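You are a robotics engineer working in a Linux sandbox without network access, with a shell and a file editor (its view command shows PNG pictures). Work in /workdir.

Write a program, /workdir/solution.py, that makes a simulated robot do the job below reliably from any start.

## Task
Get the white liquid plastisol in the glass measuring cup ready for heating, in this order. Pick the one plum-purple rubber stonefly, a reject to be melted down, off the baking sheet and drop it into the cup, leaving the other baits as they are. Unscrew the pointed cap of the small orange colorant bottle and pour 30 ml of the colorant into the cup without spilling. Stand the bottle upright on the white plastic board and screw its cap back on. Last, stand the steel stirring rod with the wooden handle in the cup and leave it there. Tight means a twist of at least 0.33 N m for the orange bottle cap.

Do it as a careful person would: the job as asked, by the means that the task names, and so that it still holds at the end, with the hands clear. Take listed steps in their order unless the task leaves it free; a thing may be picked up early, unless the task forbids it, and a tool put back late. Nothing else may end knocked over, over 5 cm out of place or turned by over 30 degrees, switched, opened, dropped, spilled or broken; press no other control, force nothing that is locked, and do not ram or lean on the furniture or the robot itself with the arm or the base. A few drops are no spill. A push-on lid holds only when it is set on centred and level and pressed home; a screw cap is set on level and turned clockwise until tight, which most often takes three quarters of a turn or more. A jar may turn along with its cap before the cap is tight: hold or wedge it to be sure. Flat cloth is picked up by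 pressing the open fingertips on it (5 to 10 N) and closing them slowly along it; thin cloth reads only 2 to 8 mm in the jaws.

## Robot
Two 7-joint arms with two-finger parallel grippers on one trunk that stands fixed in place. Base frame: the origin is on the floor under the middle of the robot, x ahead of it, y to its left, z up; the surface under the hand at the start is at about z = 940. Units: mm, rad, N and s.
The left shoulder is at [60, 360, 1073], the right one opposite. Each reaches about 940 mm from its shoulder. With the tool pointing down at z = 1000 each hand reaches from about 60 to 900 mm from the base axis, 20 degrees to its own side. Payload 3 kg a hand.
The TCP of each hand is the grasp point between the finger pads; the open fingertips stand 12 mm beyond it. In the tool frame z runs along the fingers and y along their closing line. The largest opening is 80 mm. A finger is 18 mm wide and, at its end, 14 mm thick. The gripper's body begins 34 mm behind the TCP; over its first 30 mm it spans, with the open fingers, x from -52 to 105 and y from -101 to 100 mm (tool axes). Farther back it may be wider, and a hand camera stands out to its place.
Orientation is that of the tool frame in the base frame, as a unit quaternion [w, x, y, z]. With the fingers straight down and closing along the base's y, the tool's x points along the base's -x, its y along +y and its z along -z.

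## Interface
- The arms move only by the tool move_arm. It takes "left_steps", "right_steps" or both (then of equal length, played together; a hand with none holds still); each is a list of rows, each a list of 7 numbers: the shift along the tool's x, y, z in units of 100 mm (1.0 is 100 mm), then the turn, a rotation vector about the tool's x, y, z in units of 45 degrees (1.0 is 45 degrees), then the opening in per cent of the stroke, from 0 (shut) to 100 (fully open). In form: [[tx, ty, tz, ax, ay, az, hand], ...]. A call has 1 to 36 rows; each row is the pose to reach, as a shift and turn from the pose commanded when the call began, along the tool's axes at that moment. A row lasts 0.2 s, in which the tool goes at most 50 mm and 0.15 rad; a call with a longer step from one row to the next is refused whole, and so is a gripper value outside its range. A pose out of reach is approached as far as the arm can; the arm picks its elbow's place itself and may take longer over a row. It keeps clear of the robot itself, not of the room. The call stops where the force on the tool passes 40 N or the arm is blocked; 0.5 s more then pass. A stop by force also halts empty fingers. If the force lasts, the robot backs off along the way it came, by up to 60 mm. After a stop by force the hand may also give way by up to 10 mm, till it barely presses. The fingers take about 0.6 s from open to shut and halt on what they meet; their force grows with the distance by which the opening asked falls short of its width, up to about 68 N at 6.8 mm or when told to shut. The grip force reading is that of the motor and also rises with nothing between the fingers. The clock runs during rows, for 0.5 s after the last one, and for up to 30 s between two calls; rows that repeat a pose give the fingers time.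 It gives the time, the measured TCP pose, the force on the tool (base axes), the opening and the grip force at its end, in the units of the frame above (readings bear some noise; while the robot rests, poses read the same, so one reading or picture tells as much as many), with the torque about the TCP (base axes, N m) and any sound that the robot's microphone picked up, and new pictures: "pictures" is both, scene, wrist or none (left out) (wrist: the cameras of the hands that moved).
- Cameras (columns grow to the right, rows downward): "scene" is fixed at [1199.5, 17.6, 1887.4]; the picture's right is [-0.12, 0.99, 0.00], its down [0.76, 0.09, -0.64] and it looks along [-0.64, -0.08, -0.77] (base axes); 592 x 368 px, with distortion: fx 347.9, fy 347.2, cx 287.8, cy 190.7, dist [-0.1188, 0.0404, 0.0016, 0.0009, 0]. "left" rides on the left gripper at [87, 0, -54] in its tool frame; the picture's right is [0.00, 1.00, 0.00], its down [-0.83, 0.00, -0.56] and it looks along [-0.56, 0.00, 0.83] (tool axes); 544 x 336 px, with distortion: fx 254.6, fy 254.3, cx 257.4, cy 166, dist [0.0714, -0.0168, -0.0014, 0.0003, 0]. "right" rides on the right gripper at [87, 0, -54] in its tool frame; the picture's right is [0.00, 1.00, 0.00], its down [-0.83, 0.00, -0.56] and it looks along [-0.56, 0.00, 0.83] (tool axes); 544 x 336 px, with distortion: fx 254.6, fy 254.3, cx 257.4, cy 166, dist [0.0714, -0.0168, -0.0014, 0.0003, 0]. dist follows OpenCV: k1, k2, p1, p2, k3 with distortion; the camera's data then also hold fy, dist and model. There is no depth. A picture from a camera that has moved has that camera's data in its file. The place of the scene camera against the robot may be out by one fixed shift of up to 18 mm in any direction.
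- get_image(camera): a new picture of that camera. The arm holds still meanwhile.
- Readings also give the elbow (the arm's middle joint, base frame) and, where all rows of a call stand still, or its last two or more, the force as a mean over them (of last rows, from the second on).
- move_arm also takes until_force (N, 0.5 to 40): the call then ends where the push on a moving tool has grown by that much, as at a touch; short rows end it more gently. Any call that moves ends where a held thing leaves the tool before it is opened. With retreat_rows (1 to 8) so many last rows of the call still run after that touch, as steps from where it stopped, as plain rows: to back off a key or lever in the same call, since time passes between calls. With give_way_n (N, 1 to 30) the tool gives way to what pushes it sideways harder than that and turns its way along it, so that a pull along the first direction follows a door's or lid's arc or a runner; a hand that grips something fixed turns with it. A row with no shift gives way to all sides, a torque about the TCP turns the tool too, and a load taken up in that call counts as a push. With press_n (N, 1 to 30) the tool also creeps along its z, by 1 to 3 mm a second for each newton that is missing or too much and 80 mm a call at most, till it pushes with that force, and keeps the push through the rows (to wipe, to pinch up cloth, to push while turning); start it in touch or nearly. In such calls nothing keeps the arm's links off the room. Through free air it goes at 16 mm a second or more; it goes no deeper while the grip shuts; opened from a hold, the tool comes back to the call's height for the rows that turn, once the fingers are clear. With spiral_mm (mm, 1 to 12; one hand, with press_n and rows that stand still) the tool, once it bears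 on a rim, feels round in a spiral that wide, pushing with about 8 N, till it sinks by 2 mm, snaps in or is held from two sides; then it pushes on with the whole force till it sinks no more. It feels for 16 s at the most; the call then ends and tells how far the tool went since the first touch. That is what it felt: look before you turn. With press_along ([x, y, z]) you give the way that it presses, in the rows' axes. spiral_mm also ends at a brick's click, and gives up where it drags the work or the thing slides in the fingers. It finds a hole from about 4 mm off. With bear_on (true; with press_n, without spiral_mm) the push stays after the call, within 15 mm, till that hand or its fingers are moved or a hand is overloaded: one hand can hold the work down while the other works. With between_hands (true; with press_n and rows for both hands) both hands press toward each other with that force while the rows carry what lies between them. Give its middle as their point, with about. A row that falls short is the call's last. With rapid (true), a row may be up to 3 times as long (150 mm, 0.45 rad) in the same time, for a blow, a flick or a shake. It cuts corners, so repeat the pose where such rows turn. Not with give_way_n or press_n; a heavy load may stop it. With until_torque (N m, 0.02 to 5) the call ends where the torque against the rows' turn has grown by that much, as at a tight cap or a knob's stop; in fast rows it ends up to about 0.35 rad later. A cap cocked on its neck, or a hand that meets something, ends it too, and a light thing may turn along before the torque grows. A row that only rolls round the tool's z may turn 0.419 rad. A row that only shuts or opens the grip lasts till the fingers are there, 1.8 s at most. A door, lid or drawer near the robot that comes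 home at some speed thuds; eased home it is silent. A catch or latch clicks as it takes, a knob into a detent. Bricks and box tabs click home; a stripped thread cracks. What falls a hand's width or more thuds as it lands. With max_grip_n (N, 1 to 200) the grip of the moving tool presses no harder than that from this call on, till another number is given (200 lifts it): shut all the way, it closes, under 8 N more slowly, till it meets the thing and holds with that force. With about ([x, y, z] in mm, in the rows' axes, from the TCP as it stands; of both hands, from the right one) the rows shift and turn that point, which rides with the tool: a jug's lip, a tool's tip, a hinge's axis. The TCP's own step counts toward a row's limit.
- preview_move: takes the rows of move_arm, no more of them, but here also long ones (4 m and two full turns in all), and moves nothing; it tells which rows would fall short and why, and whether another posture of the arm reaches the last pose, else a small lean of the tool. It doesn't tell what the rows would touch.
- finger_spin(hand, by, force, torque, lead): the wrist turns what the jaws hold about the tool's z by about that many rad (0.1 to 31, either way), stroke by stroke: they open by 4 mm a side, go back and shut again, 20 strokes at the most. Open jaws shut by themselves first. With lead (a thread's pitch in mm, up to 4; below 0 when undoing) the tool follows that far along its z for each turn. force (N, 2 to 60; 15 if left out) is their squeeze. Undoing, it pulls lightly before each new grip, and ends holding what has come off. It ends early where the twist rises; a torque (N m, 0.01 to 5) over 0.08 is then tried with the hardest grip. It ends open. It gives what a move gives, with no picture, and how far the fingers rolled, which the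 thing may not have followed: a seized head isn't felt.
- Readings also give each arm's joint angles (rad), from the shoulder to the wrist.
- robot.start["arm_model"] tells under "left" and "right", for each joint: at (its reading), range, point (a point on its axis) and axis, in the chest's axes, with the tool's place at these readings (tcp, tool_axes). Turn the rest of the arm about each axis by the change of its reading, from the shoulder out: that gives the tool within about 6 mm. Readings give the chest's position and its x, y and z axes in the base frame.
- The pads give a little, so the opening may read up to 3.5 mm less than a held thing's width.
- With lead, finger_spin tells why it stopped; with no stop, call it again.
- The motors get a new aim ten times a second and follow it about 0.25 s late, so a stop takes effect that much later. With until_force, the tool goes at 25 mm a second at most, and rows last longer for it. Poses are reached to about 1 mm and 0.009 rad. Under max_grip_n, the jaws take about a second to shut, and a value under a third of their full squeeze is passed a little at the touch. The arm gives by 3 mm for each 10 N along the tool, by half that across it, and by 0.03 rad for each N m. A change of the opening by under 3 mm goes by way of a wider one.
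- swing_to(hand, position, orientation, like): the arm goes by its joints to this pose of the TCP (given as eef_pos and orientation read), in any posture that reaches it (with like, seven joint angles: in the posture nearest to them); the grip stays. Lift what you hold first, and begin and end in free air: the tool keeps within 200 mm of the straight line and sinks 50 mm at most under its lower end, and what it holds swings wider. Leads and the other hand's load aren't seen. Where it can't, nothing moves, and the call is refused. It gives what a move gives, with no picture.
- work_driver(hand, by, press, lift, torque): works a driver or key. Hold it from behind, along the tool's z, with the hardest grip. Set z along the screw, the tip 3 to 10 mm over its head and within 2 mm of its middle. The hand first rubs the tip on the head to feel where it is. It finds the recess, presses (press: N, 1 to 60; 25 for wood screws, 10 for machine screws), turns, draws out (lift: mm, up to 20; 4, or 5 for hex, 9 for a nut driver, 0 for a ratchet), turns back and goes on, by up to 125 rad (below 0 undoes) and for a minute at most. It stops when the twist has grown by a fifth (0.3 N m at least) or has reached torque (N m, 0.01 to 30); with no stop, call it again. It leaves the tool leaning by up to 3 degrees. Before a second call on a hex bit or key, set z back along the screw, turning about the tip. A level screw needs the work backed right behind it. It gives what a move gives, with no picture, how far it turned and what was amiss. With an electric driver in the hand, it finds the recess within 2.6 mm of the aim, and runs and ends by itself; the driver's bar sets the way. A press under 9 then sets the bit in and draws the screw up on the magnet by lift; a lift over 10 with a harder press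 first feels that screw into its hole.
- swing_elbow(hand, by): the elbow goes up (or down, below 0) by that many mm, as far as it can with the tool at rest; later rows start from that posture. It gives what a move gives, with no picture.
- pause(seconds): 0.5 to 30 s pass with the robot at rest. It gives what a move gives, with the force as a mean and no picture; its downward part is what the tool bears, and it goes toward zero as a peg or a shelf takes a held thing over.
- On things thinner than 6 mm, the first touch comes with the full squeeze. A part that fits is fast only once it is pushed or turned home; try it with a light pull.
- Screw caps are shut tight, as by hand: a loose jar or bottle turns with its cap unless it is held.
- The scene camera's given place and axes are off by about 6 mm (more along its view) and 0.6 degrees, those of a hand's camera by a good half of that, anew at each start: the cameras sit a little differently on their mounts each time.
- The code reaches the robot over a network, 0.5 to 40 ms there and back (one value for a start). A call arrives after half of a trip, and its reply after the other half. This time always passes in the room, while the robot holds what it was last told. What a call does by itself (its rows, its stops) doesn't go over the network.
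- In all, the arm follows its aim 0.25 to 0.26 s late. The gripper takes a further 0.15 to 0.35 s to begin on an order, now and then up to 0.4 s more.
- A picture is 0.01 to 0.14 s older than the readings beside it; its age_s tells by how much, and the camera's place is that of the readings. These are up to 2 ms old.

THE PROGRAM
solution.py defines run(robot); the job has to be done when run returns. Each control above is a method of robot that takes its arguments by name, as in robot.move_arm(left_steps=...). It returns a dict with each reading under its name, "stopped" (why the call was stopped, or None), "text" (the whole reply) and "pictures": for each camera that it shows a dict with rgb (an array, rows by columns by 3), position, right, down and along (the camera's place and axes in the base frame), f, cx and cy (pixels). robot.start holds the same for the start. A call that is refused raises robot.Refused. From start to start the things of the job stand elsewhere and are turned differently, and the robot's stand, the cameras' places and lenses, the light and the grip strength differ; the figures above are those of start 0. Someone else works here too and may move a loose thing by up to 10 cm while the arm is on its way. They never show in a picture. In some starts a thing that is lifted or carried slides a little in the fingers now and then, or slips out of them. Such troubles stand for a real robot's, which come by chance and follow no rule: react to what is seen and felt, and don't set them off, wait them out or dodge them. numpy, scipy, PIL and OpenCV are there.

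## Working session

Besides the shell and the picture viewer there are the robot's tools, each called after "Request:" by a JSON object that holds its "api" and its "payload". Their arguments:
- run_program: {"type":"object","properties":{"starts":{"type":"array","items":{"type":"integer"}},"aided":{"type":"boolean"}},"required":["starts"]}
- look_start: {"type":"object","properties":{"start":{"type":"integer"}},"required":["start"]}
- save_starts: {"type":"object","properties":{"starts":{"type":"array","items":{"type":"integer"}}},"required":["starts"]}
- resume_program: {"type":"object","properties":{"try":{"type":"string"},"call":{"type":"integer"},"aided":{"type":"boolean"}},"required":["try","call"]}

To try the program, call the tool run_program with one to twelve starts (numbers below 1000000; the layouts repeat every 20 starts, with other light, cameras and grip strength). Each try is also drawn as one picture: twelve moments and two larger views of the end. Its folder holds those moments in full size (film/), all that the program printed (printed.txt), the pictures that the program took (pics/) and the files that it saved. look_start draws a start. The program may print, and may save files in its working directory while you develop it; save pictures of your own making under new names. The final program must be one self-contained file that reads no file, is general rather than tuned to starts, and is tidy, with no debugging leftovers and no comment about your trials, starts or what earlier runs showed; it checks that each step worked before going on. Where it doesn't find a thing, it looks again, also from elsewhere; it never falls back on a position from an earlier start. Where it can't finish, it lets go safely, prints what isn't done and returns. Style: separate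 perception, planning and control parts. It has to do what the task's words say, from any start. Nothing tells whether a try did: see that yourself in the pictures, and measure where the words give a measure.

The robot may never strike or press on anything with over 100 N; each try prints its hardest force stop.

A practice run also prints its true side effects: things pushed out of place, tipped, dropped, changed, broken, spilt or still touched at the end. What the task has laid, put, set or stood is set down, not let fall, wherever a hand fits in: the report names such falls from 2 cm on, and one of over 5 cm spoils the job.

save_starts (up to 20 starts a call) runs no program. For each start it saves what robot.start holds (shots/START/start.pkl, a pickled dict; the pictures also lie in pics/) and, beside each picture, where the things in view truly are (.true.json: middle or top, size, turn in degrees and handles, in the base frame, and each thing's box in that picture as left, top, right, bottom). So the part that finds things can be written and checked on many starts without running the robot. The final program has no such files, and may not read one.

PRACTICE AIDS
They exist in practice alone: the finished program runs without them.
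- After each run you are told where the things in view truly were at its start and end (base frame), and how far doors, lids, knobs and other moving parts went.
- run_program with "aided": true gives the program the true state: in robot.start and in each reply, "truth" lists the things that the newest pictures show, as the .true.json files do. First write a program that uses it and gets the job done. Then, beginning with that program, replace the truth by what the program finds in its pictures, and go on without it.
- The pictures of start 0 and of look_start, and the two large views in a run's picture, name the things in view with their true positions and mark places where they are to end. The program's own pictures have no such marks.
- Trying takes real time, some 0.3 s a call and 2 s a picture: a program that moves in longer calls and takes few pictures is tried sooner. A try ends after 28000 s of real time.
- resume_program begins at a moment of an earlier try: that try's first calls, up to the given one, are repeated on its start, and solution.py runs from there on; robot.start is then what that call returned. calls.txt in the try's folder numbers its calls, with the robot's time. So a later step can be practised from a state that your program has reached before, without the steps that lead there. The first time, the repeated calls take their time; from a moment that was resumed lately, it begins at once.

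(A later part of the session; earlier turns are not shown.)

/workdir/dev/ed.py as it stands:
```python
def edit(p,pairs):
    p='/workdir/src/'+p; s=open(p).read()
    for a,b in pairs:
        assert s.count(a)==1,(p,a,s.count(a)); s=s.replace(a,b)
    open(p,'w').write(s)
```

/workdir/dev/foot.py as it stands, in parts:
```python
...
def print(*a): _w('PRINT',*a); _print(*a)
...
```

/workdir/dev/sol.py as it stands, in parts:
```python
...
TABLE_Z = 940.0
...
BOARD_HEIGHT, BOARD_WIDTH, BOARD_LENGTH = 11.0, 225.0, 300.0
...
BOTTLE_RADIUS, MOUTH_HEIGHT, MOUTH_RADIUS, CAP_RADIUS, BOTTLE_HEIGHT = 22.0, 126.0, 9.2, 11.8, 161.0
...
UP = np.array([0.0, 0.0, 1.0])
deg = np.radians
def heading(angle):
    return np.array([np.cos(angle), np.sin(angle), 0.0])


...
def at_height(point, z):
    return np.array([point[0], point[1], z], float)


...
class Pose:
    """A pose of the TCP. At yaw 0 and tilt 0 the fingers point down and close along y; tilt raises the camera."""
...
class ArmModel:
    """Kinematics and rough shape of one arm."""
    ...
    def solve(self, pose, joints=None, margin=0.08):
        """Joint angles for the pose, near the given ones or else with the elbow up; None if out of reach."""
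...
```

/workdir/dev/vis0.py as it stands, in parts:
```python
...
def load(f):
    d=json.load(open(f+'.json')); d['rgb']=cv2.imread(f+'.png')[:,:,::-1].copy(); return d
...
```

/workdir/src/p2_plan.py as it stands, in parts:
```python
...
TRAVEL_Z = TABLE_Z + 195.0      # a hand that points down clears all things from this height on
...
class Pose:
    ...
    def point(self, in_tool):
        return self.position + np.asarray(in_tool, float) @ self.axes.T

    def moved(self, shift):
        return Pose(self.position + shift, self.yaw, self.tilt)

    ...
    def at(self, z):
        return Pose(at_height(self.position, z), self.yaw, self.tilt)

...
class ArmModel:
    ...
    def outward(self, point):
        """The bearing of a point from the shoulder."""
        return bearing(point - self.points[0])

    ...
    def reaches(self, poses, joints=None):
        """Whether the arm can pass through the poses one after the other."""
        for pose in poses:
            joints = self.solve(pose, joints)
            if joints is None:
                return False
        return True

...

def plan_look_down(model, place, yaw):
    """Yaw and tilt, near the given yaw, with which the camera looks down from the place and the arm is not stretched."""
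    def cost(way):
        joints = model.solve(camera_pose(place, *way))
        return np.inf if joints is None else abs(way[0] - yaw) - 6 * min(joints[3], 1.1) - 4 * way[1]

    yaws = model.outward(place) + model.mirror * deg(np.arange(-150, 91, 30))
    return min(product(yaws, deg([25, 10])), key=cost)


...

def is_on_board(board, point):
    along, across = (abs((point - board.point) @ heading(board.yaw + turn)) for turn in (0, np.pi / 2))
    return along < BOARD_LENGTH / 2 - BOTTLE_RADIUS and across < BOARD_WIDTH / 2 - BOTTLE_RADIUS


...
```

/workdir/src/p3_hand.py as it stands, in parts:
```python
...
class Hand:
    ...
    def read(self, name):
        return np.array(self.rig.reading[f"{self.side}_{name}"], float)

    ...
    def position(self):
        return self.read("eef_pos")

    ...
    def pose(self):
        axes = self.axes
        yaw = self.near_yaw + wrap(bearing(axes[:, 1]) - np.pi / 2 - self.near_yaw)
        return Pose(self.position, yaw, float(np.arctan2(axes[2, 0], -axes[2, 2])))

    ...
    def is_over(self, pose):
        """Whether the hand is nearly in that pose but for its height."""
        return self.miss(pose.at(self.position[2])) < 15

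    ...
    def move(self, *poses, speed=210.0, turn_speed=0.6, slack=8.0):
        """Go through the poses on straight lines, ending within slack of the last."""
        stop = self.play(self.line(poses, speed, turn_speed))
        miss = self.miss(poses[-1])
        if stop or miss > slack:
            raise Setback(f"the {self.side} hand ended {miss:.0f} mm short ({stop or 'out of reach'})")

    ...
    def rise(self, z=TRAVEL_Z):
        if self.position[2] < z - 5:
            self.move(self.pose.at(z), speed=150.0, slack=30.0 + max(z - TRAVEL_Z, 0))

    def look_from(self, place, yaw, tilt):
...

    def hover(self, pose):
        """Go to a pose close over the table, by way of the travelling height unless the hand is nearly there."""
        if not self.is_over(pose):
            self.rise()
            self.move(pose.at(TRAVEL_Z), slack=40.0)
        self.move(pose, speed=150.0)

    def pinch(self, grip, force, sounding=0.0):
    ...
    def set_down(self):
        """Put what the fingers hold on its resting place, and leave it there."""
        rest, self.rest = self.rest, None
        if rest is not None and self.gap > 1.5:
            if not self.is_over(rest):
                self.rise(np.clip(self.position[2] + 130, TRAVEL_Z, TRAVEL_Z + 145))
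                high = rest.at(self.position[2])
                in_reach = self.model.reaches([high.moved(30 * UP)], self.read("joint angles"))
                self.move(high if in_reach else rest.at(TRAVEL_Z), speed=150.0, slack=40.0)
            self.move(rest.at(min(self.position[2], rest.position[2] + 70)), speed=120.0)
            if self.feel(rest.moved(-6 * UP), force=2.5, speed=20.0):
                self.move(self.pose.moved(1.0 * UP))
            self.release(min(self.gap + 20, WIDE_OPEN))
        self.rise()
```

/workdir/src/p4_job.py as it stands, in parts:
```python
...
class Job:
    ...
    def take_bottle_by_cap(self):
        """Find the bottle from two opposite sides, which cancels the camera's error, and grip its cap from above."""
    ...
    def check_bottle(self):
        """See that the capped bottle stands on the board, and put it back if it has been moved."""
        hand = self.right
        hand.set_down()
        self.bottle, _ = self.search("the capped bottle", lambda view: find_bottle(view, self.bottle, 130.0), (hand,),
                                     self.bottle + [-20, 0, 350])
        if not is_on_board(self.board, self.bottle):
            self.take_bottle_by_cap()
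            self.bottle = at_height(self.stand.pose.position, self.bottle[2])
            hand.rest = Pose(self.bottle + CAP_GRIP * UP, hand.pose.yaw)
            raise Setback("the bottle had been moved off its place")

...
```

```bash
cd /workdir; cat dev/conf_inject.py; cat dev/foot.py; cat dev/build.py; ls runs | tail -5; df -h /workdir | tail -1
```

```text
_CASES={(419,-43):'none',(482,10):'far',(424,-29):'lie0',(406,34):'lie1',(435,144):'wood',(432,41):'bottle',(415,-13):'late',(416,110):'liewood'}
def _case(job): return min(_CASES.items(),key=lambda kv:apart(kv[0],job.cup+21.7*heading(job.cup_handle)))[1]
def _misplace(job,case,beside=False):
    h=job.right; job.cap=job.search_cap() if not beside else job.cap; job.take_cap(beside); tw,iw=board_directions(job.left.model,job.board); b=job.board.point; h.rest=None; h.rise()
    if case=='far':
        h.rest=job.stand.cap_rest; h.set_down(); job.cap=job.search_cap(); g=leaning_cap_grips(h.model,job.cap)[0]; h.opening=CAP_OPENING; h.hover(g.moved(60*UP)); h.pinch(g,8.,14.); h.grip(0.)
        p=b-95*tw+20*iw; h.rest=Pose(at_height(p,h.position[2]),g.yaw,g.tilt); h.set_down()
    elif case=='wood':
        h.rest=Pose(at_height(b+250*tw,TABLE_Z+13),h.pose.yaw); h.set_down()
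    else:
        p={'lie0':b-20*tw,'lie1':b+20*iw,'late':job.stand.cap_rest.position,'liewood':at_height(b+290*tw,TABLE_Z)}[case]
        yaw={'lie0':deg(130),'lie1':deg(90),'late':h.pose.yaw,'liewood':deg(140)}[case]
        z=TABLE_Z+(0 if case=='liewood' else 11)
        h.rest=Pose(at_height(p,z+13),yaw); h.set_down(); h.opening=0.
        d=heading({'lie0':deg(20),'lie1':deg(150),'late':deg(45),'liewood':deg(-45)}[case])
        a=Pose(at_height(p,z+50),yaw); h.hover(a.moved(-30*d)); h.play([a.moved(-30*d),a.moved(15*d),a.moved(25*d+30*UP),a.moved(25*d+70*UP)]); h.rise()
    _w('INJECTED',case)
_sb=Job.stand_bottle; _done=set()
def _sb2(self):
    c=_case(self)
    if 'a' not in _done and c in('far','lie0','lie1','wood','liewood'): _done.add('a'); _misplace(self,c)
    _sb(self)
    if 'b' not in _done and c=='late': _done.add('b'); _misplace(self,c,True)
Job.stand_bottle=_sb2
_cb=Job.check_bottle
def _cb2(self):
    if 'c' not in _done and _case(self)=='bottle':
        _done.add('c'); old=self.bottle; self.take_bottle_by_cap(); tw,iw=board_directions(self.left.model,self.board)
        self.right.rest=Pose(old+100*iw+CAP_GRIP*UP,self.right.pose.yaw); self.right.set_down(); self.bottle=old; _w('INJECTED bottle')
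    _cb(self)
Job.check_bottle=_cb2

# ---------------- dev footer ----------------
import time as _time, pickle as _pickle, json as _json, sys as _sys, traceback as _tb
np.set_printoptions(precision=2,suppress=True,linewidth=200)
_LOG=open('log.txt','w'); _S={'n':0,'t0':_time.time(),'clock':0}
_print=print
def _w(*a): _print('[%d %.0fs %.0f]'%(_S['n'],_S['clock'],_time.time()-_S['t0']),*a,file=_LOG,flush=True)
def print(*a): _w('PRINT',*a); _print(*a)
def _short(x):
    if isinstance(x,(tuple,list)): return [_short(y) for y in x][:5]
    if isinstance(x,np.ndarray) and x.size>7: return 'med %.2f'%np.median(x)
    if isinstance(x,float): return round(float(x),2)
    return x
def _spy(name):
    f=globals()[name]
    def g(*a,**k):
        r=f(*a,**k); _w(' ',name,_short(r)); return r
    globals()[name]=g
for _n in 'find_mount_error find_cup find_cup_handle find_level added_volume find_tub find_board find_fly shows_fly_in_fingers find_rod standing_rod_score shows_liquid_round_rod find_bottle find_in_fingers find_standing_bottle find_cap plan_fly_grip first_free plan_stand plan_gauge clearest_rod_grip plan_rod_place'.split(): _spy(_n)
_feel,_grip,_spin,_fit=Hand.feel,Hand.grip,Hand.spin,Solid.fit
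def _f(self,*p,**k):
    r=_feel(self,*p,**k); _w('  feel',self.side,r,self.position,'to end',self.position-p[-1].position,'F',self.read('contact_force')); return r
def _g(self,*a):
    r=_grip(self,*a); _w('  grip',self.side,a,r); return r
def _s(self,*a):
    r=_spin(self,*a); _w('  spin',a,r[1],self.position,self.gap); return r
Hand.feel,Hand.grip,Hand.spin=_f,_g,_s
_SHORT={'plum stonefly':'fly','orange colorant bottle':'bottle','orange bottle cap':'cap','stirring rod':'rod','measuring cup':'cup','white board':'board'}
_call=Rig.call
def _logged(self,control,**k):
    r=_call(self,control,**k); _S['n']+=1; _S['clock']=r.get('clock',_S['clock'])
    extra=[l for l in r['text'].split('\n') if l and not l.startswith(('left_','right_','chest','clock','left joints','right joints','stops so far','hardest press'))]
    if extra and control!='get_image': _w('  !',control,[e[:150] for e in extra])
    if abs(r.get('left_elbow',[0,0])[1])>480: _w('  elbow',control,r['left_elbow'])
    if control=='get_image':
        side=k['camera']; out=[]
        for t in r.get('truth',[]):
            if t['name'] in _SHORT:
                c=np.array(t.get('centre',t.get('top',[0,0,0]))); s='%s %s y%d t%d'%(_SHORT[t['name']],c.astype(int),t.get('yaw',0),t.get('tilt',0))
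                for h in ('left','right'):
                    p=np.array(self.reading[h+'_eef_pos']); R=Rotation.from_quat(np.roll(self.reading[h+'_orientation'],-1)).as_matrix()
                    if np.linalg.norm(c-p)<110 and t['name'] not in ('measuring cup','white board'): s+=' %s%s'%(h[0],((c-p)@R).round(1))
                out.append(s)
        _w('  pic',side,'gap',self.reading[side+'_finger_gap'],' | '.join(out))
    return r
Rig.call=_logged
def _state(job):
    d={k:v for k,v in job.__dict__.items() if k not in('rig','left','right')}
    return _pickle.dumps((_plain(d),{h.side:(h.mount_error,h.opening,h.near_yaw,_plain(h.rest)) for h in (job.left,job.right)},{k:v for k,v in job.rig.reading.items() if k not in('pictures','truth')},_S['n']))
def _plain(x):
    if isinstance(x,dict): return {k:_plain(v) for k,v in x.items() if k!='survey_views'}
    if hasattr(x,'__dataclass_fields__'): return ('__dc',type(x).__name__,_plain(x.__dict__))
    return x
def _unplain(x):
    if isinstance(x,dict): return {k:_unplain(v) for k,v in x.items()}
    if isinstance(x,tuple) and len(x)==3 and isinstance(x[0],str) and x[0]=='__dc': return globals()[x[1]](**_unplain(x[2]))
    return x
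_NAMES=['survey','drop_fly','open_bottle','pour','stand_bottle','close_bottle','stand_rod']
_RESUME=None; _ONLY=None
exec(open('/workdir/dev/conf.py').read())
def _wrap(name):
    f=getattr(Job,name)
    def g(self):
        if _RESUME and _NAMES.index(name)<_NAMES.index(_RESUME[1]): return
        if _ONLY and name not in _ONLY: return
        _w('=== step',name); open('state_%s.pkl'%name,'wb').write(_state(self))
        try: f(self)
        except Setback: raise
        except Exception: _w(_tb.format_exc()); raise
    setattr(Job,name,g)
for _n in _NAMES: _wrap(_n)
if _RESUME:
    _init=Job.__init__
    def _resumed(self,robot):
        d,hands,reading,n=_pickle.load(open('/workdir/runs/%s/state_%s.pkl'%_RESUME,'rb'))
        class R:
            start={**reading,**robot.start}; Refused=robot.Refused
            def __getattr__(s,k): return getattr(robot,k)
        _init(self,R()); self.__dict__.update(_unplain(d)); _S['n']=n
        for h in (self.left,self.right): h.mount_error,h.opening,h.near_yaw,r=hands[h.side]; h.rest=_unplain(r)
    Job.__init__=_resumed
import glob,sys
src=''.join(open(f).read() for f in sorted(glob.glob('/workdir/src/p[0-9]_*.py')))
open('/workdir/dev/sol.py','w').write(src)
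if len(sys.argv)>1:
    open('/workdir/solution.py','w').write(src+(open(sys.argv[1]).read() if sys.argv[1]!='clean' else ''))
041_start231
041_start234
041_start236
041_start237
041_start238
/dev/vda        252G  1.9G   80G   3% /
```

```bash
cd /workdir; cp -r src src_v41; cat src/p1_see.py
```

```text
# ======================================== Perception ========================================

class View:
    """A picture of a hand camera with its geometry and its colour measures."""

    def __init__(self, picture, finger_gap, mount_error):
        u, _, v = np.linalg.svd(np.column_stack([picture["right"], picture["down"], picture["along"]]))
        self.given_place = np.array(picture["position"], float), u @ v
        self.correct(mount_error)
        self.matrix = np.array([[picture["f"], 0, picture["cx"]], [0, picture["fy"], picture["cy"]], [0, 0, 1.0]])
        self.distortion = np.array(picture["dist"], float)
        rgb = cv2.GaussianBlur(np.asarray(picture["rgb"], np.float32), (0, 0), 0.6)
        self.rgb = rgb / self._colour_cast(rgb)
        self.fingers = self._finger_mask(finger_gap)
        red, green, blue = np.moveaxis(self.rgb, 2, 0)
        top = self.rgb.max(axis=2)
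        self.light = np.log(self.rgb.mean(axis=2) + 8)
        self.white = np.log(self.rgb.min(axis=2) + 8)
        self.saturation = (top - self.rgb.min(axis=2)) / (top + 6)
        self.redness = (red - green) / (red + 6)
        self.blueness = (blue - green) / (top + 6)
        self.yellowness = (2 * green - red - blue) / (top + 6)

    def correct(self, mount_error):
        """Allow for the shift and turn of the camera on its mount, both in the camera's axes."""
        origin, axes = self.given_place
        self.origin, self.axes = origin + axes @ mount_error[:3], axes @ turned(mount_error[3:])

    @staticmethod
    def _colour_cast(rgb):
        top, low = rgb.max(axis=2), rgb.min(axis=2)
        grey = rgb[(low > 0.72 * top) & (top > 40) & (top < 245)]
        if len(grey) < 2000:
            return np.ones(3, np.float32)
        return np.median(grey / grey.mean(axis=1, keepdims=True), axis=0)

    def _finger_mask(self, gap):
        mask = np.zeros(self.rgb.shape[:2], np.uint8)
        for side in (-1, 1):
            sections = [[(x, side * (gap / 2 + y), z) for x in (-13, 13) for y in span]
                        for z, span in ((14, (-4, 19)), (-12, (-4, 21)), (-30, (0, 30)), (-45, (4, 32)))]
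            for near, far in zip(sections, sections[1:]):
                corners = self._pixels((np.array(near + far) - CAMERA_IN_TOOL) @ CAMERA_AXES_IN_TOOL)
                cv2.fillConvexPoly(mask, cv2.convexHull(corners.astype(np.int32)), 1)
        return mask.astype(bool)

    def _pixels(self, local):
        depth = np.maximum(local[..., 2], 1e-3)
        x, y = local[..., 0] / depth, local[..., 1] / depth
        k1, k2, p1, p2 = self.distortion[:4]
        r2 = np.minimum(x * x + y * y, 2.5)
        gain = 1 + k1 * r2 + k2 * r2 * r2
        xd = x * gain + 2 * p1 * x * y + p2 * (r2 + 2 * x * x)
        yd = y * gain + 2 * p2 * x * y + p1 * (r2 + 2 * y * y)
        pixels = np.stack([xd, yd], axis=-1) * np.diag(self.matrix)[:2] + self.matrix[:2, 2]
        return np.where((x * x + y * y < 6)[..., None], pixels, -1000.0)

    def project(self, points):
        return self._pixels((np.asarray(points, float) - self.origin) @ self.axes)

    def rays(self, pixels):
        flat = cv2.undistortPoints(np.asarray(pixels, float).reshape(-1, 1, 2), self.matrix, self.distortion)
        rays = np.c_[flat.reshape(-1, 2), np.ones(len(flat))] @ self.axes.T
        return rays / np.linalg.norm(rays, axis=1, keepdims=True)

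    def on_level(self, pixels, z):
        rays = self.rays(pixels)
        return self.origin + rays * ((z - self.origin[2]) / np.minimum(rays[:, 2:], -1e-3))

    def sample(self, measure, points):
        """The measure at a 2-D array of points in space; NaN where they are not seen."""
        pixels = self.project(points).astype(np.float32)
        image = np.where(self.fingers, np.nan, measure).astype(np.float32)
        return cv2.remap(image, pixels[..., 0], pixels[..., 1], cv2.INTER_LINEAR,
                         borderMode=cv2.BORDER_CONSTANT, borderValue=np.nan)

    def middle(self, z):
        """The point on the level z that the camera looks at."""
        return self.on_level([self.matrix[:2, 2]], z)[0]

    def middle_of(self, mask, z):
        """The point on the level z that lies behind the middle of the mask."""
        return self.on_level([np.argwhere(mask).mean(axis=0)[::-1]], z)[0]


def find_mount_error(views):
    """How a camera sits on its mount, from features that several of its views share; None if they are too few."""
    sift, features = cv2.SIFT_create(contrastThreshold=0.008, enable_precise_upscale=True), []
    for view in views:
        grey = np.clip(view.rgb.mean(axis=2), 0, 255).astype(np.uint8)
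        features.append(sift.detectAndCompute(grey, (~view.fingers).astype(np.uint8)))
    pairs = []
    for (a, (points_a, looks_a)), (b, (points_b, looks_b)) in combinations(zip(views, features), 2):
        matches = [best for best, second in cv2.BFMatcher().knnMatch(looks_a, looks_b, k=2)
                   if best.distance < 0.8 * second.distance]
        if matches:
            pairs.append((a, np.array([points_a[m.queryIdx].pt for m in matches]),
                          b, np.array([points_b[m.trainIdx].pt for m in matches])))

    def meet(error):
        """For each match: by how much its rays miss each other (about pixels), their meeting's height, their angle."""
        for view in views:
            view.correct(error)
        found = []
        for a, pixels_a, b, pixels_b in pairs:
            ray_a, ray_b, base = a.rays(pixels_a), b.rays(pixels_b), b.origin - a.origin
            normal = np.cross(ray_a, ray_b)
            sine = np.linalg.norm(normal, axis=1) + 1e-9
            distance = np.sum(np.cross(base, ray_b) * normal, axis=1) / sine ** 2
            found.append([normal @ base / sine / np.maximum(distance, 150) * a.matrix[0, 0],
                          a.origin[2] + distance * ray_a[:, 2] - TABLE_Z, sine])
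        return np.concatenate(found, axis=1)

    error = np.zeros(6)
    wood = np.concatenate([a.saturation[tuple(pixels.astype(int).T[::-1])] > 0.3 for a, pixels, _, _ in pairs])
    for miss_limit, height_limit, softness in ((20.0, 0.0, 3.0), (4.0, 8.0, 1.0), (2.0, 5.0, 0.6), (1.5, 4.0, 0.4)):
        miss, height, sine = meet(error)
        kept = (np.abs(miss) < miss_limit) & (np.abs(height) < 1000) & (sine > 0.08)
        levels = np.arange(-50.0, 50.0)
        table = levels[np.exp(-((height[kept & wood] - levels[:, None]) / 4) ** 2).sum(axis=1).argmax()]
        on_table = kept & wood & (np.abs(height - table) < height_limit)

        def residuals(values):
            miss, height, sine = meet(values)
            return np.r_[miss[kept], 0.6 * (height * sine)[on_table], 0.3 * values / ([4.0] * 3 + [0.007] * 3)]

        error = least_squares(residuals, error, loss="cauchy", f_scale=softness, x_scale=[1] * 3 + [0.003] * 3).x
    meet(error)
    return error if kept.sum() >= 40 and on_table.sum() >= 10 else None


def level_grid(centre, reach, step, yaw=0.0):
    """A square of points round centre; the second index runs along yaw."""
    ticks = np.arange(-round(reach / step), round(reach / step) + 1) * step
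    return centre + ticks[None, :, None] * heading(yaw) + ticks[:, None, None] * heading(yaw + np.pi / 2)


def evidence(contrast, full):
    """A contrast as a number from 0 (none, or not seen) to 1 (full)."""
    return np.clip(np.nan_to_num(contrast) / full, 0, 1)


def ring_score(view, measure, centre, reach, step, radii, contrast):
    """For each point of the grid, the mean over the circle of contrast(measure at each of radii)."""
    margin, size = int(max(radii) / step) + 2, 2 * round(reach / step) + 1
    plan = view.sample(measure, level_grid(centre, (size // 2 + margin) * step, step))
    angles = np.linspace(0, 2 * np.pi, 60, endpoint=False)
    total = np.zeros((size, size))
    for angle in angles:
        corners = [np.round(margin + radius / step * heading(angle)).astype(int) for radius in radii]
        total += contrast(*[plan[j:j + size, i:i + size] for i, j, _ in corners])
    return total / len(angles)


def best_on_grid(score, centre, reach):
    """Coarse-to-fine search for the greatest score(centre, reach, step): (point, its score)."""
    for step in (2.0, 0.5):
        scores = ndimage.gaussian_filter(score(centre, reach, step), 1.0 / step)
        index = np.unravel_index(scores.argmax(), scores.shape)
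        centre, reach = level_grid(centre, reach, step)[index], 5.0
    return centre, float(scores[index])


def find_cup(view, near=None, reach=400.0):
    """The cup's axis by its dark rim and its pale liquid: (point on the table, score up to 2)."""
    def score(centre, half, step):
        rim = ring_score(view, view.light, at_height(centre, TABLE_Z + CUP_HEIGHT), half, step,
                         CUP_RIM_RADIUS + np.array([-6, 0, 5]),
                         lambda inner, ring, outer: evidence(np.minimum(inner, outer) - ring, 0.4))
        liquid = ring_score(view, view.white, at_height(centre, TABLE_Z + LIQUID_HEIGHT), half, step,
                            LIQUID_RADIUS + np.array([-6, 6]), lambda inner, outer: evidence(inner - outer, 0.5))
        return rim + liquid

    return best_on_grid(score, at_height(view.middle(TABLE_Z) if near is None else near, TABLE_Z), reach)


def clear_cup(view, *where):
    """The cup's axis if the view shows it clearly, else None."""
    axis, quality = find_cup(view, *where)
    return axis if quality > 0.9 else None


def shows_cup_at(view, axis):
    """Whether a close view shows the cup where it is thought to be."""
    seen, quality = find_cup(view, axis, 130.0)
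    return quality > 0.55 and apart(seen, axis) < 10


def find_cup_handle(view, axis):
    """The bearing of the cup's handle, which lies opposite the spout, in a view from above."""
    rim = at_height(axis, TABLE_Z + CUP_HEIGHT)
    angles = deg(np.arange(0, 360, 2.0))

    def light(offsets, radii, drop=0.0):
        around = angles[:, None] + offsets
        return view.sample(view.light, rim + np.stack(
            [radii * np.cos(around), radii * np.sin(around), np.full(around.shape, -drop)], axis=-1))

    def dark_line(offsets, radii, width):
        sides = np.minimum(light(offsets, radii - width), light(offsets, radii + width))
        return evidence(sides - light(offsets, radii), 0.3).mean(axis=1)

    lip = deg(np.arange(-14, 15, 2.0))
    lip_radii = 64.5 - 7.5 * (np.abs(lip) / deg(14)) ** 1.4
    spout = np.max([dark_line(lip + np.pi, lip_radii + shift, 2.0) for shift in (-1, 0, 1)], axis=0)
    spout -= dark_line(lip + np.pi, np.full(len(lip), CUP_RIM_RADIUS), 5.5)
    radii = np.arange(60.0, 92.0, 2.0)
    strips = np.array([light(offset / radii, radii, 10.0) for offset in np.arange(-6.0, 6.1, 1.5)])
    handle = evidence(np.abs(np.diff(strips, axis=0)), 0.2).mean(axis=(0, 2))
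    return float(angles[ndimage.gaussian_filter1d(spout + handle, 1.5, mode="wrap").argmax()])


@dataclass
class Level:
    """The liquid in the cup as seen from the side."""
    edge: np.ndarray        # the height of its near edge at many places along the wall
    spots: float            # the height of the green spots of colorant that float on it; NaN if there are none


def find_level(view, cup):
    heights = np.arange(20, 65, 0.1)
    sides = np.array([heading(bearing(view.origin - cup) + angle) for angle in deg(np.arange(-50, 51, 2))])
    radii = LIQUID_RADIUS + CUP_TAPER * (heights - LIQUID_HEIGHT)
    green = view.sample(view.rgb[..., 1], cup + heights[:, None] * UP + radii[:, None] * sides[:, None])
    slope = np.clip(np.nan_to_num(ndimage.gaussian_filter1d(green, 6, axis=1, order=1)), 0, None)
    near_edge = np.abs(heights - heights[slope.mean(axis=0).argmax()]) < 2.5
    across = np.arange(-35, 35, 0.5)[:, None] * np.cross(sides[len(sides) // 2], UP)
    spots = evidence(-0.15 - view.sample(view.redness, cup + heights[:, None, None] * UP + across), 0.15).sum(axis=1)
    return Level(heights[(slope * near_edge).argmax(axis=1)], spots @ heights / spots.sum() if spots.sum() > 200 else np.nan)


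def added_volume(before, after):
    """The ml between the edges of two levels, or None.

    A scale mark on the liquid's edge seems to lift it, so the lowest rise that many places share counts.
    """
    rises = np.sort(after.edge - before.edge)
    shared = rises[5:-5][(rises[10:] - rises[:-10] < 0.45) & (rises[5:-5] > 2.5)]
    return float(rises[np.abs(rises - shared[0] - 0.1) < 0.55].mean() * ML_PER_MM) if len(shared) else None


def find_tub(view):
    """The axis of the bait tub by the white ring of its lid, or None."""
    def score(centre, half, step):
        return ring_score(view, view.white, centre, half, step, (40, 52, 63),
                          lambda inner, ring, outer: evidence(ring - np.maximum(inner, outer), 0.3))

    axis, quality = best_on_grid(score, view.middle(TABLE_Z + TUB_HEIGHT), 300.0)
    return at_height(axis, TABLE_Z) if quality > 0.45 else None


@dataclass
class Lying:
    """A thing that lies flat: a point of it and the direction in which it points."""
    point: np.ndarray
    yaw: float


def find_board(view):
    """The middle and the long direction of the white board, or None if too little of it is in view."""
    step = 2.0
    grid = level_grid(view.middle(TABLE_Z + BOARD_HEIGHT), 450.0, step)
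    white = view.sample(view.white, grid)
    bright = (white > np.nanpercentile(white, 96) - 0.35) & (view.sample(view.saturation, grid) < 0.2)
    labels, count = ndimage.label(ndimage.binary_opening(bright, iterations=3))
    for label in range(1, count + 1):
        points = grid[labels == label][:, :2].astype(np.float32)
        centre, sides, angle = cv2.minAreaRect(points)
        if abs(min(sides) - BOARD_WIDTH) < 20 and 260 < max(sides) < 420 and len(points) * step ** 2 > 50000:
            return Lying(at_height(points.mean(axis=0), TABLE_Z + BOARD_HEIGHT),
                         deg(angle + (90 if sides[1] > sides[0] else 0)))
    return None


def plum_pixels(view):
    return (view.redness > 0.3) & (view.blueness > 0.03) & (view.rgb[..., 0] > 1.15 * view.rgb[..., 2])


def shows_fly_in_fingers(view):
    """Whether there is a plum patch between the pads, at the foot of the picture."""
    column, row = view.matrix[:2, 2].astype(int)
    return plum_pixels(view)[row + 60:, column - 30:column + 30].sum() > 120


def find_fly(view, cup):
    """The thick part and the direction of the plum stonefly, or None. The cup's red print is left out."""
    plum = plum_pixels(view) & ~view.fingers
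    outline = view.project([cup + 62 * heading(a) + z * UP for a in np.arange(0, 6.3, 0.3) for z in (0, CUP_HEIGHT)])
    outline = outline[outline[:, 0] > -1000]
    if len(outline) > 2:
        plum &= cv2.fillConvexPoly(np.zeros(plum.shape, np.uint8), cv2.convexHull(outline.astype(np.int32)), 1) == 0
    labels, count = ndimage.label(ndimage.binary_dilation(plum, iterations=2))
    best, most = None, 0.0
    for label in range(1, count + 1):
        pixels = np.argwhere(plum & (labels == label))[:, ::-1]
        if len(pixels) < 10:
            continue
        points = view.on_level(pixels, TABLE_Z + FLY_HEIGHT)
        centre = points.mean(axis=0)
        spreads, directions = np.linalg.eigh(np.cov(points[:, :2].T))
        area = len(pixels) * (np.linalg.norm(centre - view.origin) / view.matrix[0, 0]) ** 2
        strength = area * view.blueness[pixels[:, 1], pixels[:, 0]].mean()
        if 3.5 < np.sqrt(spreads[1]) < 18 and 40 < area < 600 and strength > most:
            best, most = Lying(centre, bearing(directions[:, 1])), strength
    return best


def find_clutter(view, fly):
    """Points of other small things that lie round the fly."""
    grid = level_grid(fly.point, 60.0, 1.0, fly.yaw)
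    light = view.sample(view.light, grid)
    seen = np.isfinite(light)
    light = np.where(seen, light, np.nanmedian(light))
    odd = np.abs(light - ndimage.median_filter(light, 21)) > 0.25
    odd = ndimage.binary_opening(odd & ndimage.binary_erosion(seen, iterations=4))
    odd[60 - 11:60 + 12, 60 - 30:60 + 31] = False
    return grid[odd][::4]


def find_free_table(view):
    """A function that tells for points how far the bare wood of the table reaches round them."""
    step, centre = 4.0, view.middle(TABLE_Z)
    grid = level_grid(centre, 400.0, step)
    redness = view.sample(view.redness, grid)
    wood = (view.sample(view.saturation, grid) > 0.22) & (redness > 0.07) & (redness < 0.42)
    reach = ndimage.distance_transform_edt(np.pad(ndimage.binary_closing(wood), 1))[1:-1, 1:-1] * step
    return lambda points: ndimage.map_coordinates(reach, [(points[..., k] - grid[0, 0, k]) / step for k in (1, 0)], order=1)


def find_rod(view):
    """The rod by its yellowish handle and its grey steel: their joint and the steel's direction, or None."""
    greyness, yellowness = -np.where(view.saturation < 0.62, view.saturation, 0.0), handle_colour(view)

    def search(centre, half, step, yaws):
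        def bar(image, width, full, start, end):
            """How well a bright bar of that width runs from start to end (mm ahead of each point)."""
            core = ndimage.uniform_filter1d(np.nan_to_num(image, nan=-1.0), 2 * round(width / 4 / step) + 1, axis=0)
            sides = np.fmax(*[np.roll(image, side * round((width / 2 + 5) / step), axis=0) for side in (-1, 1)])
            along = ndimage.uniform_filter1d(evidence(core - sides, full), round((end - start) / step), axis=1)
            return np.roll(along, -round((start + end) / 2 / step), axis=1)

        best, margin = (None, -np.inf), round(ROD_STEEL / step)
        for yaw in yaws:
            grid = level_grid(centre, half + ROD_STEEL, step, yaw)
            steel = bar(view.sample(greyness, grid), 11, 0.25, 0, ROD_STEEL)
            handle = bar(view.sample(yellowness, grid + 4 * UP), 18, 0.08, -ROD_HANDLE, 0)
            score, grid = (array[margin:-margin, margin:-margin] for array in (np.sqrt(np.abs(steel * handle)), grid))
            index = np.unravel_index(ndimage.gaussian_filter(score, 1.0).argmax(), score.shape)
            if score[index] > best[1]:
                best = Lying(grid[index], float(yaw)), float(score[index])
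        return best

    rod, _ = search(view.middle(TABLE_Z + ROD_AXIS_HEIGHT), 300.0, 3.0, deg(np.arange(-180, 180, 5)))
    rod, quality = search(rod.point, 12.0, 1.0, rod.yaw + deg(np.arange(-4, 4.1, 0.5)))
    return rod if quality > 0.62 else None


def handle_colour(view):
    """Yellowness where the colour could be that of the rod's wooden handle, else 0."""
    return np.where((view.redness > -0.12) & (view.saturation > 0.08) & (view.saturation < 0.62), view.yellowness, 0.0)


def shows_liquid_round_rod(view):
    """Whether the tinted liquid is seen on both sides of the held rod, at the foot of the picture."""
    column, row = view.matrix[:2, 2].astype(int)
    liquid = ((view.yellowness > 0.13) & (view.redness < 0.07))[row + 110:]
    return min(liquid[:, column - 50:column].sum(), liquid[:, column:column + 50].sum()) > 80


def standing_rod_score(view, cup):
    """How well a view from above shows the rod's handle leaning out over the cup's rim, up to 1."""
    yellowness, best = handle_colour(view), 0.0
    lengths = np.linspace(ROD_STEEL + 6, ROD_STEEL + ROD_HANDLE - 6, 20)
    for side, lean, shift in product(deg(np.arange(0, 360, 3)), deg([30, 35, 40]), (-16, -8, 0, 8, 16)):
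        across, axis = heading(side + np.pi / 2), np.sin(lean) * heading(side) + np.cos(lean) * UP
        rest = cup + (CUP_RIM_RADIUS - 6) * heading(side) + shift * across + CUP_HEIGHT * UP
        line = rest + (lengths - (CUP_HEIGHT - CUP_FLOOR) / np.cos(lean))[:, None] * axis
        left, core, right = view.sample(yellowness, line + np.array([-16, 0, 16])[:, None, None] * across)
        best = max(best, evidence(core - np.fmax(left, right), 0.08).mean())
    return float(best)


class Solid:
    """A solid of revolution, given by (radius, height) corners, that can be fitted to its outline in a picture."""
    STEP, MARGIN = 0.25, 30.0

    def __init__(self, corners):
        self.corners = np.array(corners, float)
        self.low, self.high = self.corners[0, 1], self.corners[-1, 1]
        mirrored = np.vstack([self.corners, self.corners[::-1] * [-1, 1]]).astype(np.float32)
        radii = np.arange(0, self.corners[:, 0].max() + self.MARGIN, self.STEP)
        heights = np.arange(self.low - self.MARGIN, self.high + self.MARGIN, self.STEP)
        self.distances = np.array([[-cv2.pointPolygonTest(mirrored, (r, h), True) for h in heights] for r in radii])

    def miss(self, origin, rays, base, axis):
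        """How far each ray passes outside the solid (below 0: how deep inside)."""
        start = origin - base
        rise = rays @ axis
        nearest = (rise * (start @ axis) - rays @ start) / np.maximum(1 - rise ** 2, 0.02)
        along = nearest[:, None] + np.linspace(-14, 14, 57) / np.sqrt(np.maximum(1 - rise ** 2, 0.02))[:, None]
        points = start + along[..., None] * rays[:, None]
        heights = points @ axis
        radii = np.linalg.norm(points - heights[..., None] * axis, axis=2)
        cells = [radii / self.STEP, (heights - self.low + self.MARGIN) / self.STEP]
        return ndimage.map_coordinates(self.distances, cells, order=1, mode="nearest").min(axis=1)

    def silhouette(self, view, base, axis, zoom):
        """The mask of the solid in the view, enlarged by zoom."""
        across = np.linalg.svd(axis[None])[2][1:]
        circle = np.array([heading(a)[:2] for a in np.linspace(0, 2 * np.pi, 48)]) @ across
        rings = view.project(base + self.corners[:, 1, None, None] * axis + self.corners[:, 0, None, None] * circle)
        mask = np.zeros(zoom * np.array(view.light.shape), np.uint8)
        for pair in zip(rings, rings[1:]):
            points = np.vstack(pair)
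            points = points[points[:, 0] > -1000]
            if len(points) > 2:
                cv2.fillConvexPoly(mask, cv2.convexHull(np.round(zoom * points).astype(np.int32)), 1)
        return mask

    def outline(self, view, base, axis):
        """Pixels of the outline that the solid has in the view, and their outward normals."""
        contours = cv2.findContours(self.silhouette(view, base, axis, 2), cv2.RETR_EXTERNAL, cv2.CHAIN_APPROX_NONE)[0]
        if not contours:
            return np.zeros((0, 2)), np.zeros((0, 2))
        pixels = ndimage.gaussian_filter1d(max(contours, key=len)[:, 0] / 2.0, 3, axis=0, mode="wrap")
        normals = (np.roll(pixels, -2, axis=0) - np.roll(pixels, 2, axis=0)) @ [[0, 1], [-1, 0]]
        inside = ((pixels > 3) & (pixels < np.array(view.light.shape[::-1]) - 4)).all(axis=1)
        return pixels[inside][::4], (normals / (np.linalg.norm(normals, axis=1, keepdims=True) + 1e-9))[inside][::4]

    def fit(self, view, pose, spread, searches):
        """Fit the values of pose(values) -> (base, axis), expected within about spread of 0.

        Returns the values and the share of the outline that agrees with the picture.
        """
        values, share = np.zeros(len(spread)), 0.0
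        for search in searches:
            pixels, normals = self.outline(view, *pose(values))
            rays = edge_rays(view, pixels, normals, search)
            if len(rays) < 15:
                return values, 0.0
            scale = view.matrix[0, 0] / np.linalg.norm(pose(values)[0] + self.high * 0.8 * pose(values)[1] - view.origin)
            fit = least_squares(lambda v: np.r_[scale * self.miss(view.origin, rays, *pose(v)), 0.5 * v / spread],
                                values, loss="cauchy", f_scale=search / 6, x_scale=spread, max_nfev=15)
            values, share = fit.x, np.sum(np.abs(fit.fun[:len(rays)]) < 1.2) / len(pixels)
        return values, share


def bottle_colour(view):
    """How much each pixel looks like the bottle's orange or its label's green, from 0 to 1."""
    orange = evidence(view.redness - 0.3, 0.22) * evidence(view.saturation - 0.45, 0.2)
    green = evidence(0.08 - view.redness, 0.15) * evidence(view.saturation - 0.3, 0.2)
    return np.maximum(orange, green)


def edge_rays(view, pixels, normals, search):
    """Rays through the places, within search pixels along the normals, where the bottle's colour ends."""
    offsets = np.arange(-search - 2, search + 2.01, 0.25)
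    lines = (pixels[:, None] + offsets[:, None] * normals[:, None]).astype(np.float32)
    if not len(lines):
        return np.zeros((0, 3))

    def slope(image):
        values = cv2.remap(image.astype(np.float32), lines[..., 0], lines[..., 1], cv2.INTER_LINEAR,
                           borderMode=cv2.BORDER_REPLICATE)
        return ndimage.gaussian_filter1d(values, 3, axis=1, order=1)

    fall = -slope(bottle_colour(view))
    near_fall = np.abs(offsets - offsets[fall.argmax(axis=1), None]) <= 1.5
    edges = lines[np.arange(len(lines)), (np.linalg.norm(slope(view.rgb), axis=2) * near_fall).argmax(axis=1)]
    edges = edges[fall.max(axis=1) > 0.03]
    return view.rays(edges) if len(edges) else np.zeros((0, 3))


CLOSED_BOTTLE = Solid(BODY_OUTLINE + [(MOUTH_RADIUS, 118)] + CAP_OUTLINE)
OPEN_BOTTLE = Solid(BODY_OUTLINE + NECK_OUTLINE)
LOOSE_CAP = Solid(np.array(CAP_OUTLINE) - [0, CAP_OUTLINE[0][1]])


def find_bottle(view, near=None, reach=350.0):
    """The base of the capped bottle where it stands upright, at the height of near or on the table; or None."""
    colour = bottle_colour(view)

    def score(centre, half, step):
        slices = []
        for z, radius in ((8, 20), (25, 20), (100, 18), (108, 12), (125, 11), (140, 3), (152, 2)):
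            plan = np.nan_to_num(view.sample(colour, level_grid(centre + z * UP, half, step)), nan=0.4)
            slices.append(ndimage.uniform_filter(plan, max(1, round(1.7 * radius / step))))
        return np.mean(slices, axis=0)

    guess, quality = best_on_grid(score, view.middle(TABLE_Z) if near is None else near, reach)
    shift, share = CLOSED_BOTTLE.fit(view, lambda v: (guess + [*v, 0], UP), [10.0, 10.0], (6, 3))
    return guess + [*shift, 0] if quality > 0.65 and share > 0.3 else None


def find_in_fingers(view, tool_position, tool_axes, base, axis):
    """The pose (base, axis, share) of the held bottle in the tool's axes, near the given one.

    Between the pads it can slide along them and turn about their closing line.
    """
    def pose(values):
        turn = turned([0, values[2], 0])
        return tool_position + tool_axes @ (turn @ base + [values[0], values[3], values[1]]), tool_axes @ turn @ axis

    found, share = max((OPEN_BOTTLE.fit(view, pose, [8.0, 8.0, 0.1, 3.0], searches)
                        for searches in ((14, 6, 3, 3), (30, 14, 6, 3))), key=lambda fit: fit[1])
    found_base, found_axis = pose(found)
    return (found_base - tool_position) @ tool_axes, found_axis @ tool_axes, share


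def find_standing_bottle(view, near):
    """The base of the open bottle where it stands upright close before the camera, or None."""
    shift, share = max((OPEN_BOTTLE.fit(view, lambda v: (near + v, UP), [6.0, 6.0, 3.0], searches)
                        for searches in ((12, 6, 3), (36, 18, 6, 3))), key=lambda fit: fit[1])
    return near + shift if share > 0.35 else None


@dataclass
class Cap:
    """The loose cap: the point of the surface under its skirt, and the direction of its tip if it lies on its side."""
    point: np.ndarray
    side: float | None

    def base_and_axis(self):
        if self.side is None:
            return self.point, UP
        axis = np.cos(CAP_SLOPE) * heading(self.side) - np.sin(CAP_SLOPE) * UP
        return self.point + (CAP_RADIUS + 1) * UP - 5 * axis, axis


def find_cap(view):
    """The loose cap, by the pose in which it would best cover an orange patch on the board or the table; or None."""
    best, most = None, 0.65
    for orange in ((view.redness > 0.25) & (view.saturation > 0.42), (view.redness > 0.38) & (view.saturation > 0.55)):
        labels, _ = ndimage.label(ndimage.binary_closing(orange) & ~view.fingers)
        for label in np.flatnonzero(np.bincount(labels.ravel())[1:] > 60) + 1:
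            patch = labels == label
            on_board = np.median(view.saturation[ndimage.binary_dilation(patch, iterations=8) & ~patch]) < 0.25
            z = TABLE_Z + on_board * BOARD_HEIGHT
            middle = view.middle_of(patch, z + 10)
            if not 200 < patch.sum() * ((middle - view.origin) @ view.axes[:, 2] / view.matrix[0, 0]) ** 2 < 1200:
                continue
            for side in (None, *deg(np.arange(0, 360, 8))):
                cap = Cap(at_height(middle, z), side)
                for _ in range(3):
                    cover = LOOSE_CAP.silhouette(view, *cap.base_and_axis(), 1) > 0
                    cap.point = cap.point + middle - view.middle_of(cover, z + 10)
                overlap = (cover & patch).sum() / (cover | patch).sum()
                if overlap > most:
                    best, most = cap, overlap
    return best
```

```bash
cd /workdir; cat > /tmp/e1.py <<'EOF'
import sys; sys.path.insert(0,'/workdir/dev')
from ed import edit
edit('p2_plan.py',[('''def plan_look_down(model, place, yaw):''','''def plan_rise(model, pose, z, joints=None):
    """Poses that take the hand up to that height, drawing it toward the shoulder where the arm would be stretched."""
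    path, inward = [pose], -heading(model.outward(pose.position))
    for height in np.linspace(pose.position[2], z, 2 + int(abs(z - pose.position[2]) / 55))[1:]:
        choices = [path[-1].at(height).moved(draw * inward) for draw in range(0, 71, 10)]
        path.append(next((choice for choice in choices if model.reaches([choice.moved(-12 * inward)], joints)), choices[0]))
    return path[1:]


def plan_look_down(model, place, yaw):''')])
edit('p3_hand.py',[('''            self.move(self.pose.at(z), speed=150.0, slack=30.0 + max(z - TRAVEL_Z, 0))
''','''            path = plan_rise(self.model, self.pose, z, self.read("joint angles"))
            self.move(*path, speed=150.0, slack=15.0 + max(z - TRAVEL_Z, 0))
'''),
('''    def hover(self, pose):
        """Go to a pose close over the table, by way of the travelling height unless the hand is nearly there."""
        if not self.is_over(pose):
            self.rise()
            self.move(pose.at(TRAVEL_Z), slack=40.0)
        self.move(pose, speed=150.0)
''','''    def hover(self, pose, z=TRAVEL_Z):
        """Go to a pose close over the table, by way of the height z unless the hand is nearly there."""
        if not self.is_over(pose):
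            self.rise(z)
            self.move(*plan_rise(self.model, pose, z)[::-1], speed=170.0, slack=40.0)
        self.move(pose, speed=140.0)
'''),
('''            if not self.is_over(rest):
                self.rise(np.clip(self.position[2] + 130, TRAVEL_Z, TRAVEL_Z + 145))
                high = rest.at(self.position[2])
                in_reach = self.model.reaches([high.moved(30 * UP)], self.read("joint angles"))
                self.move(high if in_reach else rest.at(TRAVEL_Z), speed=150.0, slack=40.0)
            self.move(rest.at(min(self.position[2], rest.position[2] + 70)), speed=120.0)
''','''            if not self.is_over(rest) or self.position[2] > rest.position[2] + 70:
                self.hover(rest.moved(70 * UP), np.clip(self.position[2] + 130, TRAVEL_Z, TRAVEL_Z + 145))
''')])
edit('p2_plan.py',[('''def is_on_board(board, point):
    along, across = (abs((point - board.point) @ heading(board.yaw + turn)) for turn in (0, np.pi / 2))
    return along < BOARD_LENGTH / 2 - BOTTLE_RADIUS and across < BOARD_WIDTH / 2 - BOTTLE_RADIUS
''','''def board_margin(board, point):
    """How far the point lies within the edges of the board."""
    along, across = (abs((point - board.point) @ heading(board.yaw + turn)) for turn in (0, np.pi / 2))
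    return min(BOARD_LENGTH / 2 - along, BOARD_WIDTH / 2 - across)
''')])
edit('p4_job.py',[('''        if not is_on_board(self.board, self.bottle):
            self.take_bottle_by_cap()
            self.bottle = at_height(self.stand.pose.position, self.bottle[2])
''','''        margin = board_margin(self.board, self.bottle)
        if margin < BOTTLE_RADIUS:
            self.bottle = at_height(self.bottle, self.board.point[2] if margin > 0 else TABLE_Z)
            self.take_bottle_by_cap()
            self.bottle = at_height(self.stand.pose.position, self.board.point[2])
''')])
EOF
python3 /tmp/e1.py; python3 dev/build.py; python3 dev/names.py; ls runs | grep -c . ; grep -l "slipped" runs/*/printed.txt | head -40; grep -h "Trying again\|Not done" runs/0[2-4]*/printed.txt | sed 's/[0-9]\+/N/g' | sort | uniq -c | sort -rn
```

```text
attr? self STEP 451
attr? self STEP 452
attr? self MARGIN 451
attr? self MARGIN 452
attr? self MARGIN 452
attr? self STEP 464
attr? self STEP 464
attr? self MARGIN 464
lines 1905 longest 125
149
runs/040_start232/printed.txt
     13 Trying again: the rod has not gone down into the cup.
      7 Trying again: the left hand ended N mm short (out of reach).
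      6 Trying again: the cap cannot be gripped where it is.
      5 Trying again: there is no room to shift the rod.
      5 Trying again: there is no room to grip the stonefly.
      4 Trying again: the rod is not where it was.
      4 Trying again: the rod is no longer where it was.
      4 Trying again: the left hand ended N mm short (stopped in row N (left hand): the held thing left the tool; the commanded pose is now the measured one).
      3 Trying again: the rod is not to be seen.
      3 Trying again: the fingers have not got the rod's handle.
      3 Trying again: the arm cannot bring the rod into the cup.
      3 Trying again: move_arm was refused: row N steps farther than a row can; nothing moved.
      2 Trying again: there is no room for the cap on the board.
      2 Trying again: the right hand ended N mm short (stopped in row N (right hand): the held thing left the tool; the commanded pose is now the measured one).
      2 Trying again: the cap has not come off.
      1 Trying again: the rod has slipped out of the fingers.
      1 Trying again: the rod does not go down into the cup.
      1 Trying again: the cup is not under the hand.
      1 Trying again: the cap has not gone on straight and tight.
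      1 Not done: unscrewing the cap; pouring the colorant; standing the bottle on the board; screwing the cap on; standing the rod in the cup. Reason: there is no room for the cap on the board.
      1 Not done: unscrewing the cap; pouring the colorant; standing the bottle on the board; screwing the cap on; standing the rod in the cup. Reason: the cap cannot be gripped where it is.
      1 Not done: standing the rod in the cup. Reason: there is no room to shift the rod.
      1 Not done: standing the rod in the cup. Reason: the rod is not to be seen.
      1 Not done: standing the rod in the cup. Reason: the rod has not gone down into the cup.
      1 Not done: standing the rod in the cup. Reason: the left hand ended N mm short (out of reach).
      1 Not done: standing the rod in the cup. Reason: the fingers have not got the rod's handle.
      1 Not done: standing the rod in the cup. Reason: the arm cannot bring the rod into the cup.
      1 Not done: standing the bottle on the board; screwing the cap on; standing the rod in the cup. Reason: the right hand ended N mm short (out of reach).
      1 Not done: standing the bottle on the board; screwing the cap on; standing the rod in the cup. Reason: the cap cannot be gripped where it is.
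      1 Not done: dropping the stonefly into the cup; unscrewing the cap; pouring the colorant; standing the bottle on the board; screwing the cap on; standing the rod in the cup. Reason: there is no room to grip the stonefly.
```

```bash
cd /workdir; cat > /tmp/t1.py <<'EOF'
import sys,pickle; sys.path.insert(0,'/workdir/dev')
from sol import *
import glob
st=pickle.load(open(sorted(glob.glob('/workdir/shots/*/start.pkl'))[0],'rb'))
np.set_printoptions(precision=2,suppress=True)
m=ArmModel(st,'right'); print(m.points, m.tcp, m.low, m.high); print((m.points[6]-m.tcp)@m.tool_axes, np.linalg.norm(m.points[6]-m.points[4]), np.linalg.norm(m.points[3]-m.points[0])+np.linalg.norm(m.points[4]-m.points[3]))
def stretch(m,pose):
    x,y,z=(m.points[0]-pose.position)@pose.axes-(m.points[6]-m.tcp)@m.tool_axes
    return np.hypot(np.hypot(x,y)-88,z)
for z in (960,1050,1135,1280):
  for tilt in (0,25,45):
    for r in range(500,1000,2):
        p=Pose(at_height(m.points[0]+r*heading(0.2),z),0.2+deg(150),deg(tilt))
        j=m.solve(p)
        if j is None: print(z,tilt,r,stretch(m,p),last); break
        last=j
EOF
python3 /tmp/t1.py; grep -n "short\|reach" runs/041_start237/log.txt | head -20; grep -n "short" runs/040_start228/calls.txt | head
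```

```text
[[  60.  -359.9 1073.1]
 [  60.  -359.9 1073.1]
 [ -14.8 -375.8 1379.7]
 [  59.2 -345.  1399.4]
 [ 371.  -210.1 1596.4]
 [ 371.  -210.1 1596.4]
 [ 452.1 -176.  1489.4]] [ 452.1 -176.  1389.4] [-2.86 -1.73 -2.86  0.1  -2.86 -0.58 -3.65] [2.86 1.73 2.86 3.04 2.86 3.12 2.08]
[   0.01    0.01 -100.  ] 138.52443827715024 719.3574963892002
960 0 802 714.1238247126973 [ 0.2   1.12 -0.    0.59  0.    1.43 -2.62]
960 25 876 759.4954141362894 [ 0.26  1.2  -0.07  0.57 -0.19  1.01 -2.5 ]
960 45 916 790.2666990032052 [ 0.31  1.32 -0.21  0.49 -0.37  0.71 -2.29]
1050 0 784 700.2390343680333 [ 0.2   0.98 -0.    0.6  -0.    1.56 -2.62]
1050 25 866 748.5086512353485 [ 0.26  1.13 -0.06  0.47 -0.19  1.18 -2.53]
1050 45 912 781.2664326198856 [ 0.3   1.19 -0.16  0.5  -0.37  0.82 -2.36]
1135 0 756 687.3430732012026 [ 0.2   0.86 -0.    0.59 -0.    1.69 -2.62]
1135 25 844 735.6724106235126 [ 0.26  0.97 -0.05  0.53 -0.2   1.27 -2.55]
1135 45 898 771.8473953591898 [ 0.3   1.08 -0.13  0.49 -0.38  0.94 -2.42]
1280 0 678 665.0503208596664 [ 0.2   0.65 -0.    0.55 -0.    1.93 -2.62]
1280 25 780 713.0128711780529 [ 0.27  0.77 -0.03  0.5  -0.21  1.5  -2.59]
1280 45 848 752.4411796313808 [ 0.3   0.83 -0.07  0.55 -0.4   1.11 -2.49]
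223:[146 287s 659]   ! move_arm ['right hand out of reach, approached as far as the arm can: row 1 (row 1: the arm is stretched; short by 4.0 mm and 0.0 rad)']
227:[150 291s 671]   ! move_arm ['right hand out of reach, approached as far as the arm can: row 1 (row 1: the arm is stretched; short by 23.0 mm and 0.0 rad)']
228:[150 291s 671] PRINT While letting go: the right hand ended 154 mm short (out of reach).
234:[158 300s 693]   ! move_arm ['left hand out of reach, approached as far as the arm can: row 1 (row 1: the arm would meet the other arm; short by 8.0 mm and 0.0 rad)']
235:[160 304s 700]   ! move_arm ['right hand out of reach, approached as far as the arm can: row 1 (row 1: the arm is stretched; short by 18.0 mm and 0.0 rad)']
236:[160 304s 700] PRINT While letting go: the right hand ended 40 mm short (out of reach).
237:[161 305s 701]   ! move_arm ['right hand out of reach, approached as far as the arm can: row 1 (row 1: the arm is stretched; short by 18.0 mm and 0.0 rad)']
238:[161 305s 701] PRINT While letting go: the right hand ended 142 mm short (out of reach).
239:[161 305s 701] PRINT Not done: standing the bottle on the board; screwing the cap on; standing the rod in the cup. Reason: the right hand ended 47 mm short (out of reach).
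```

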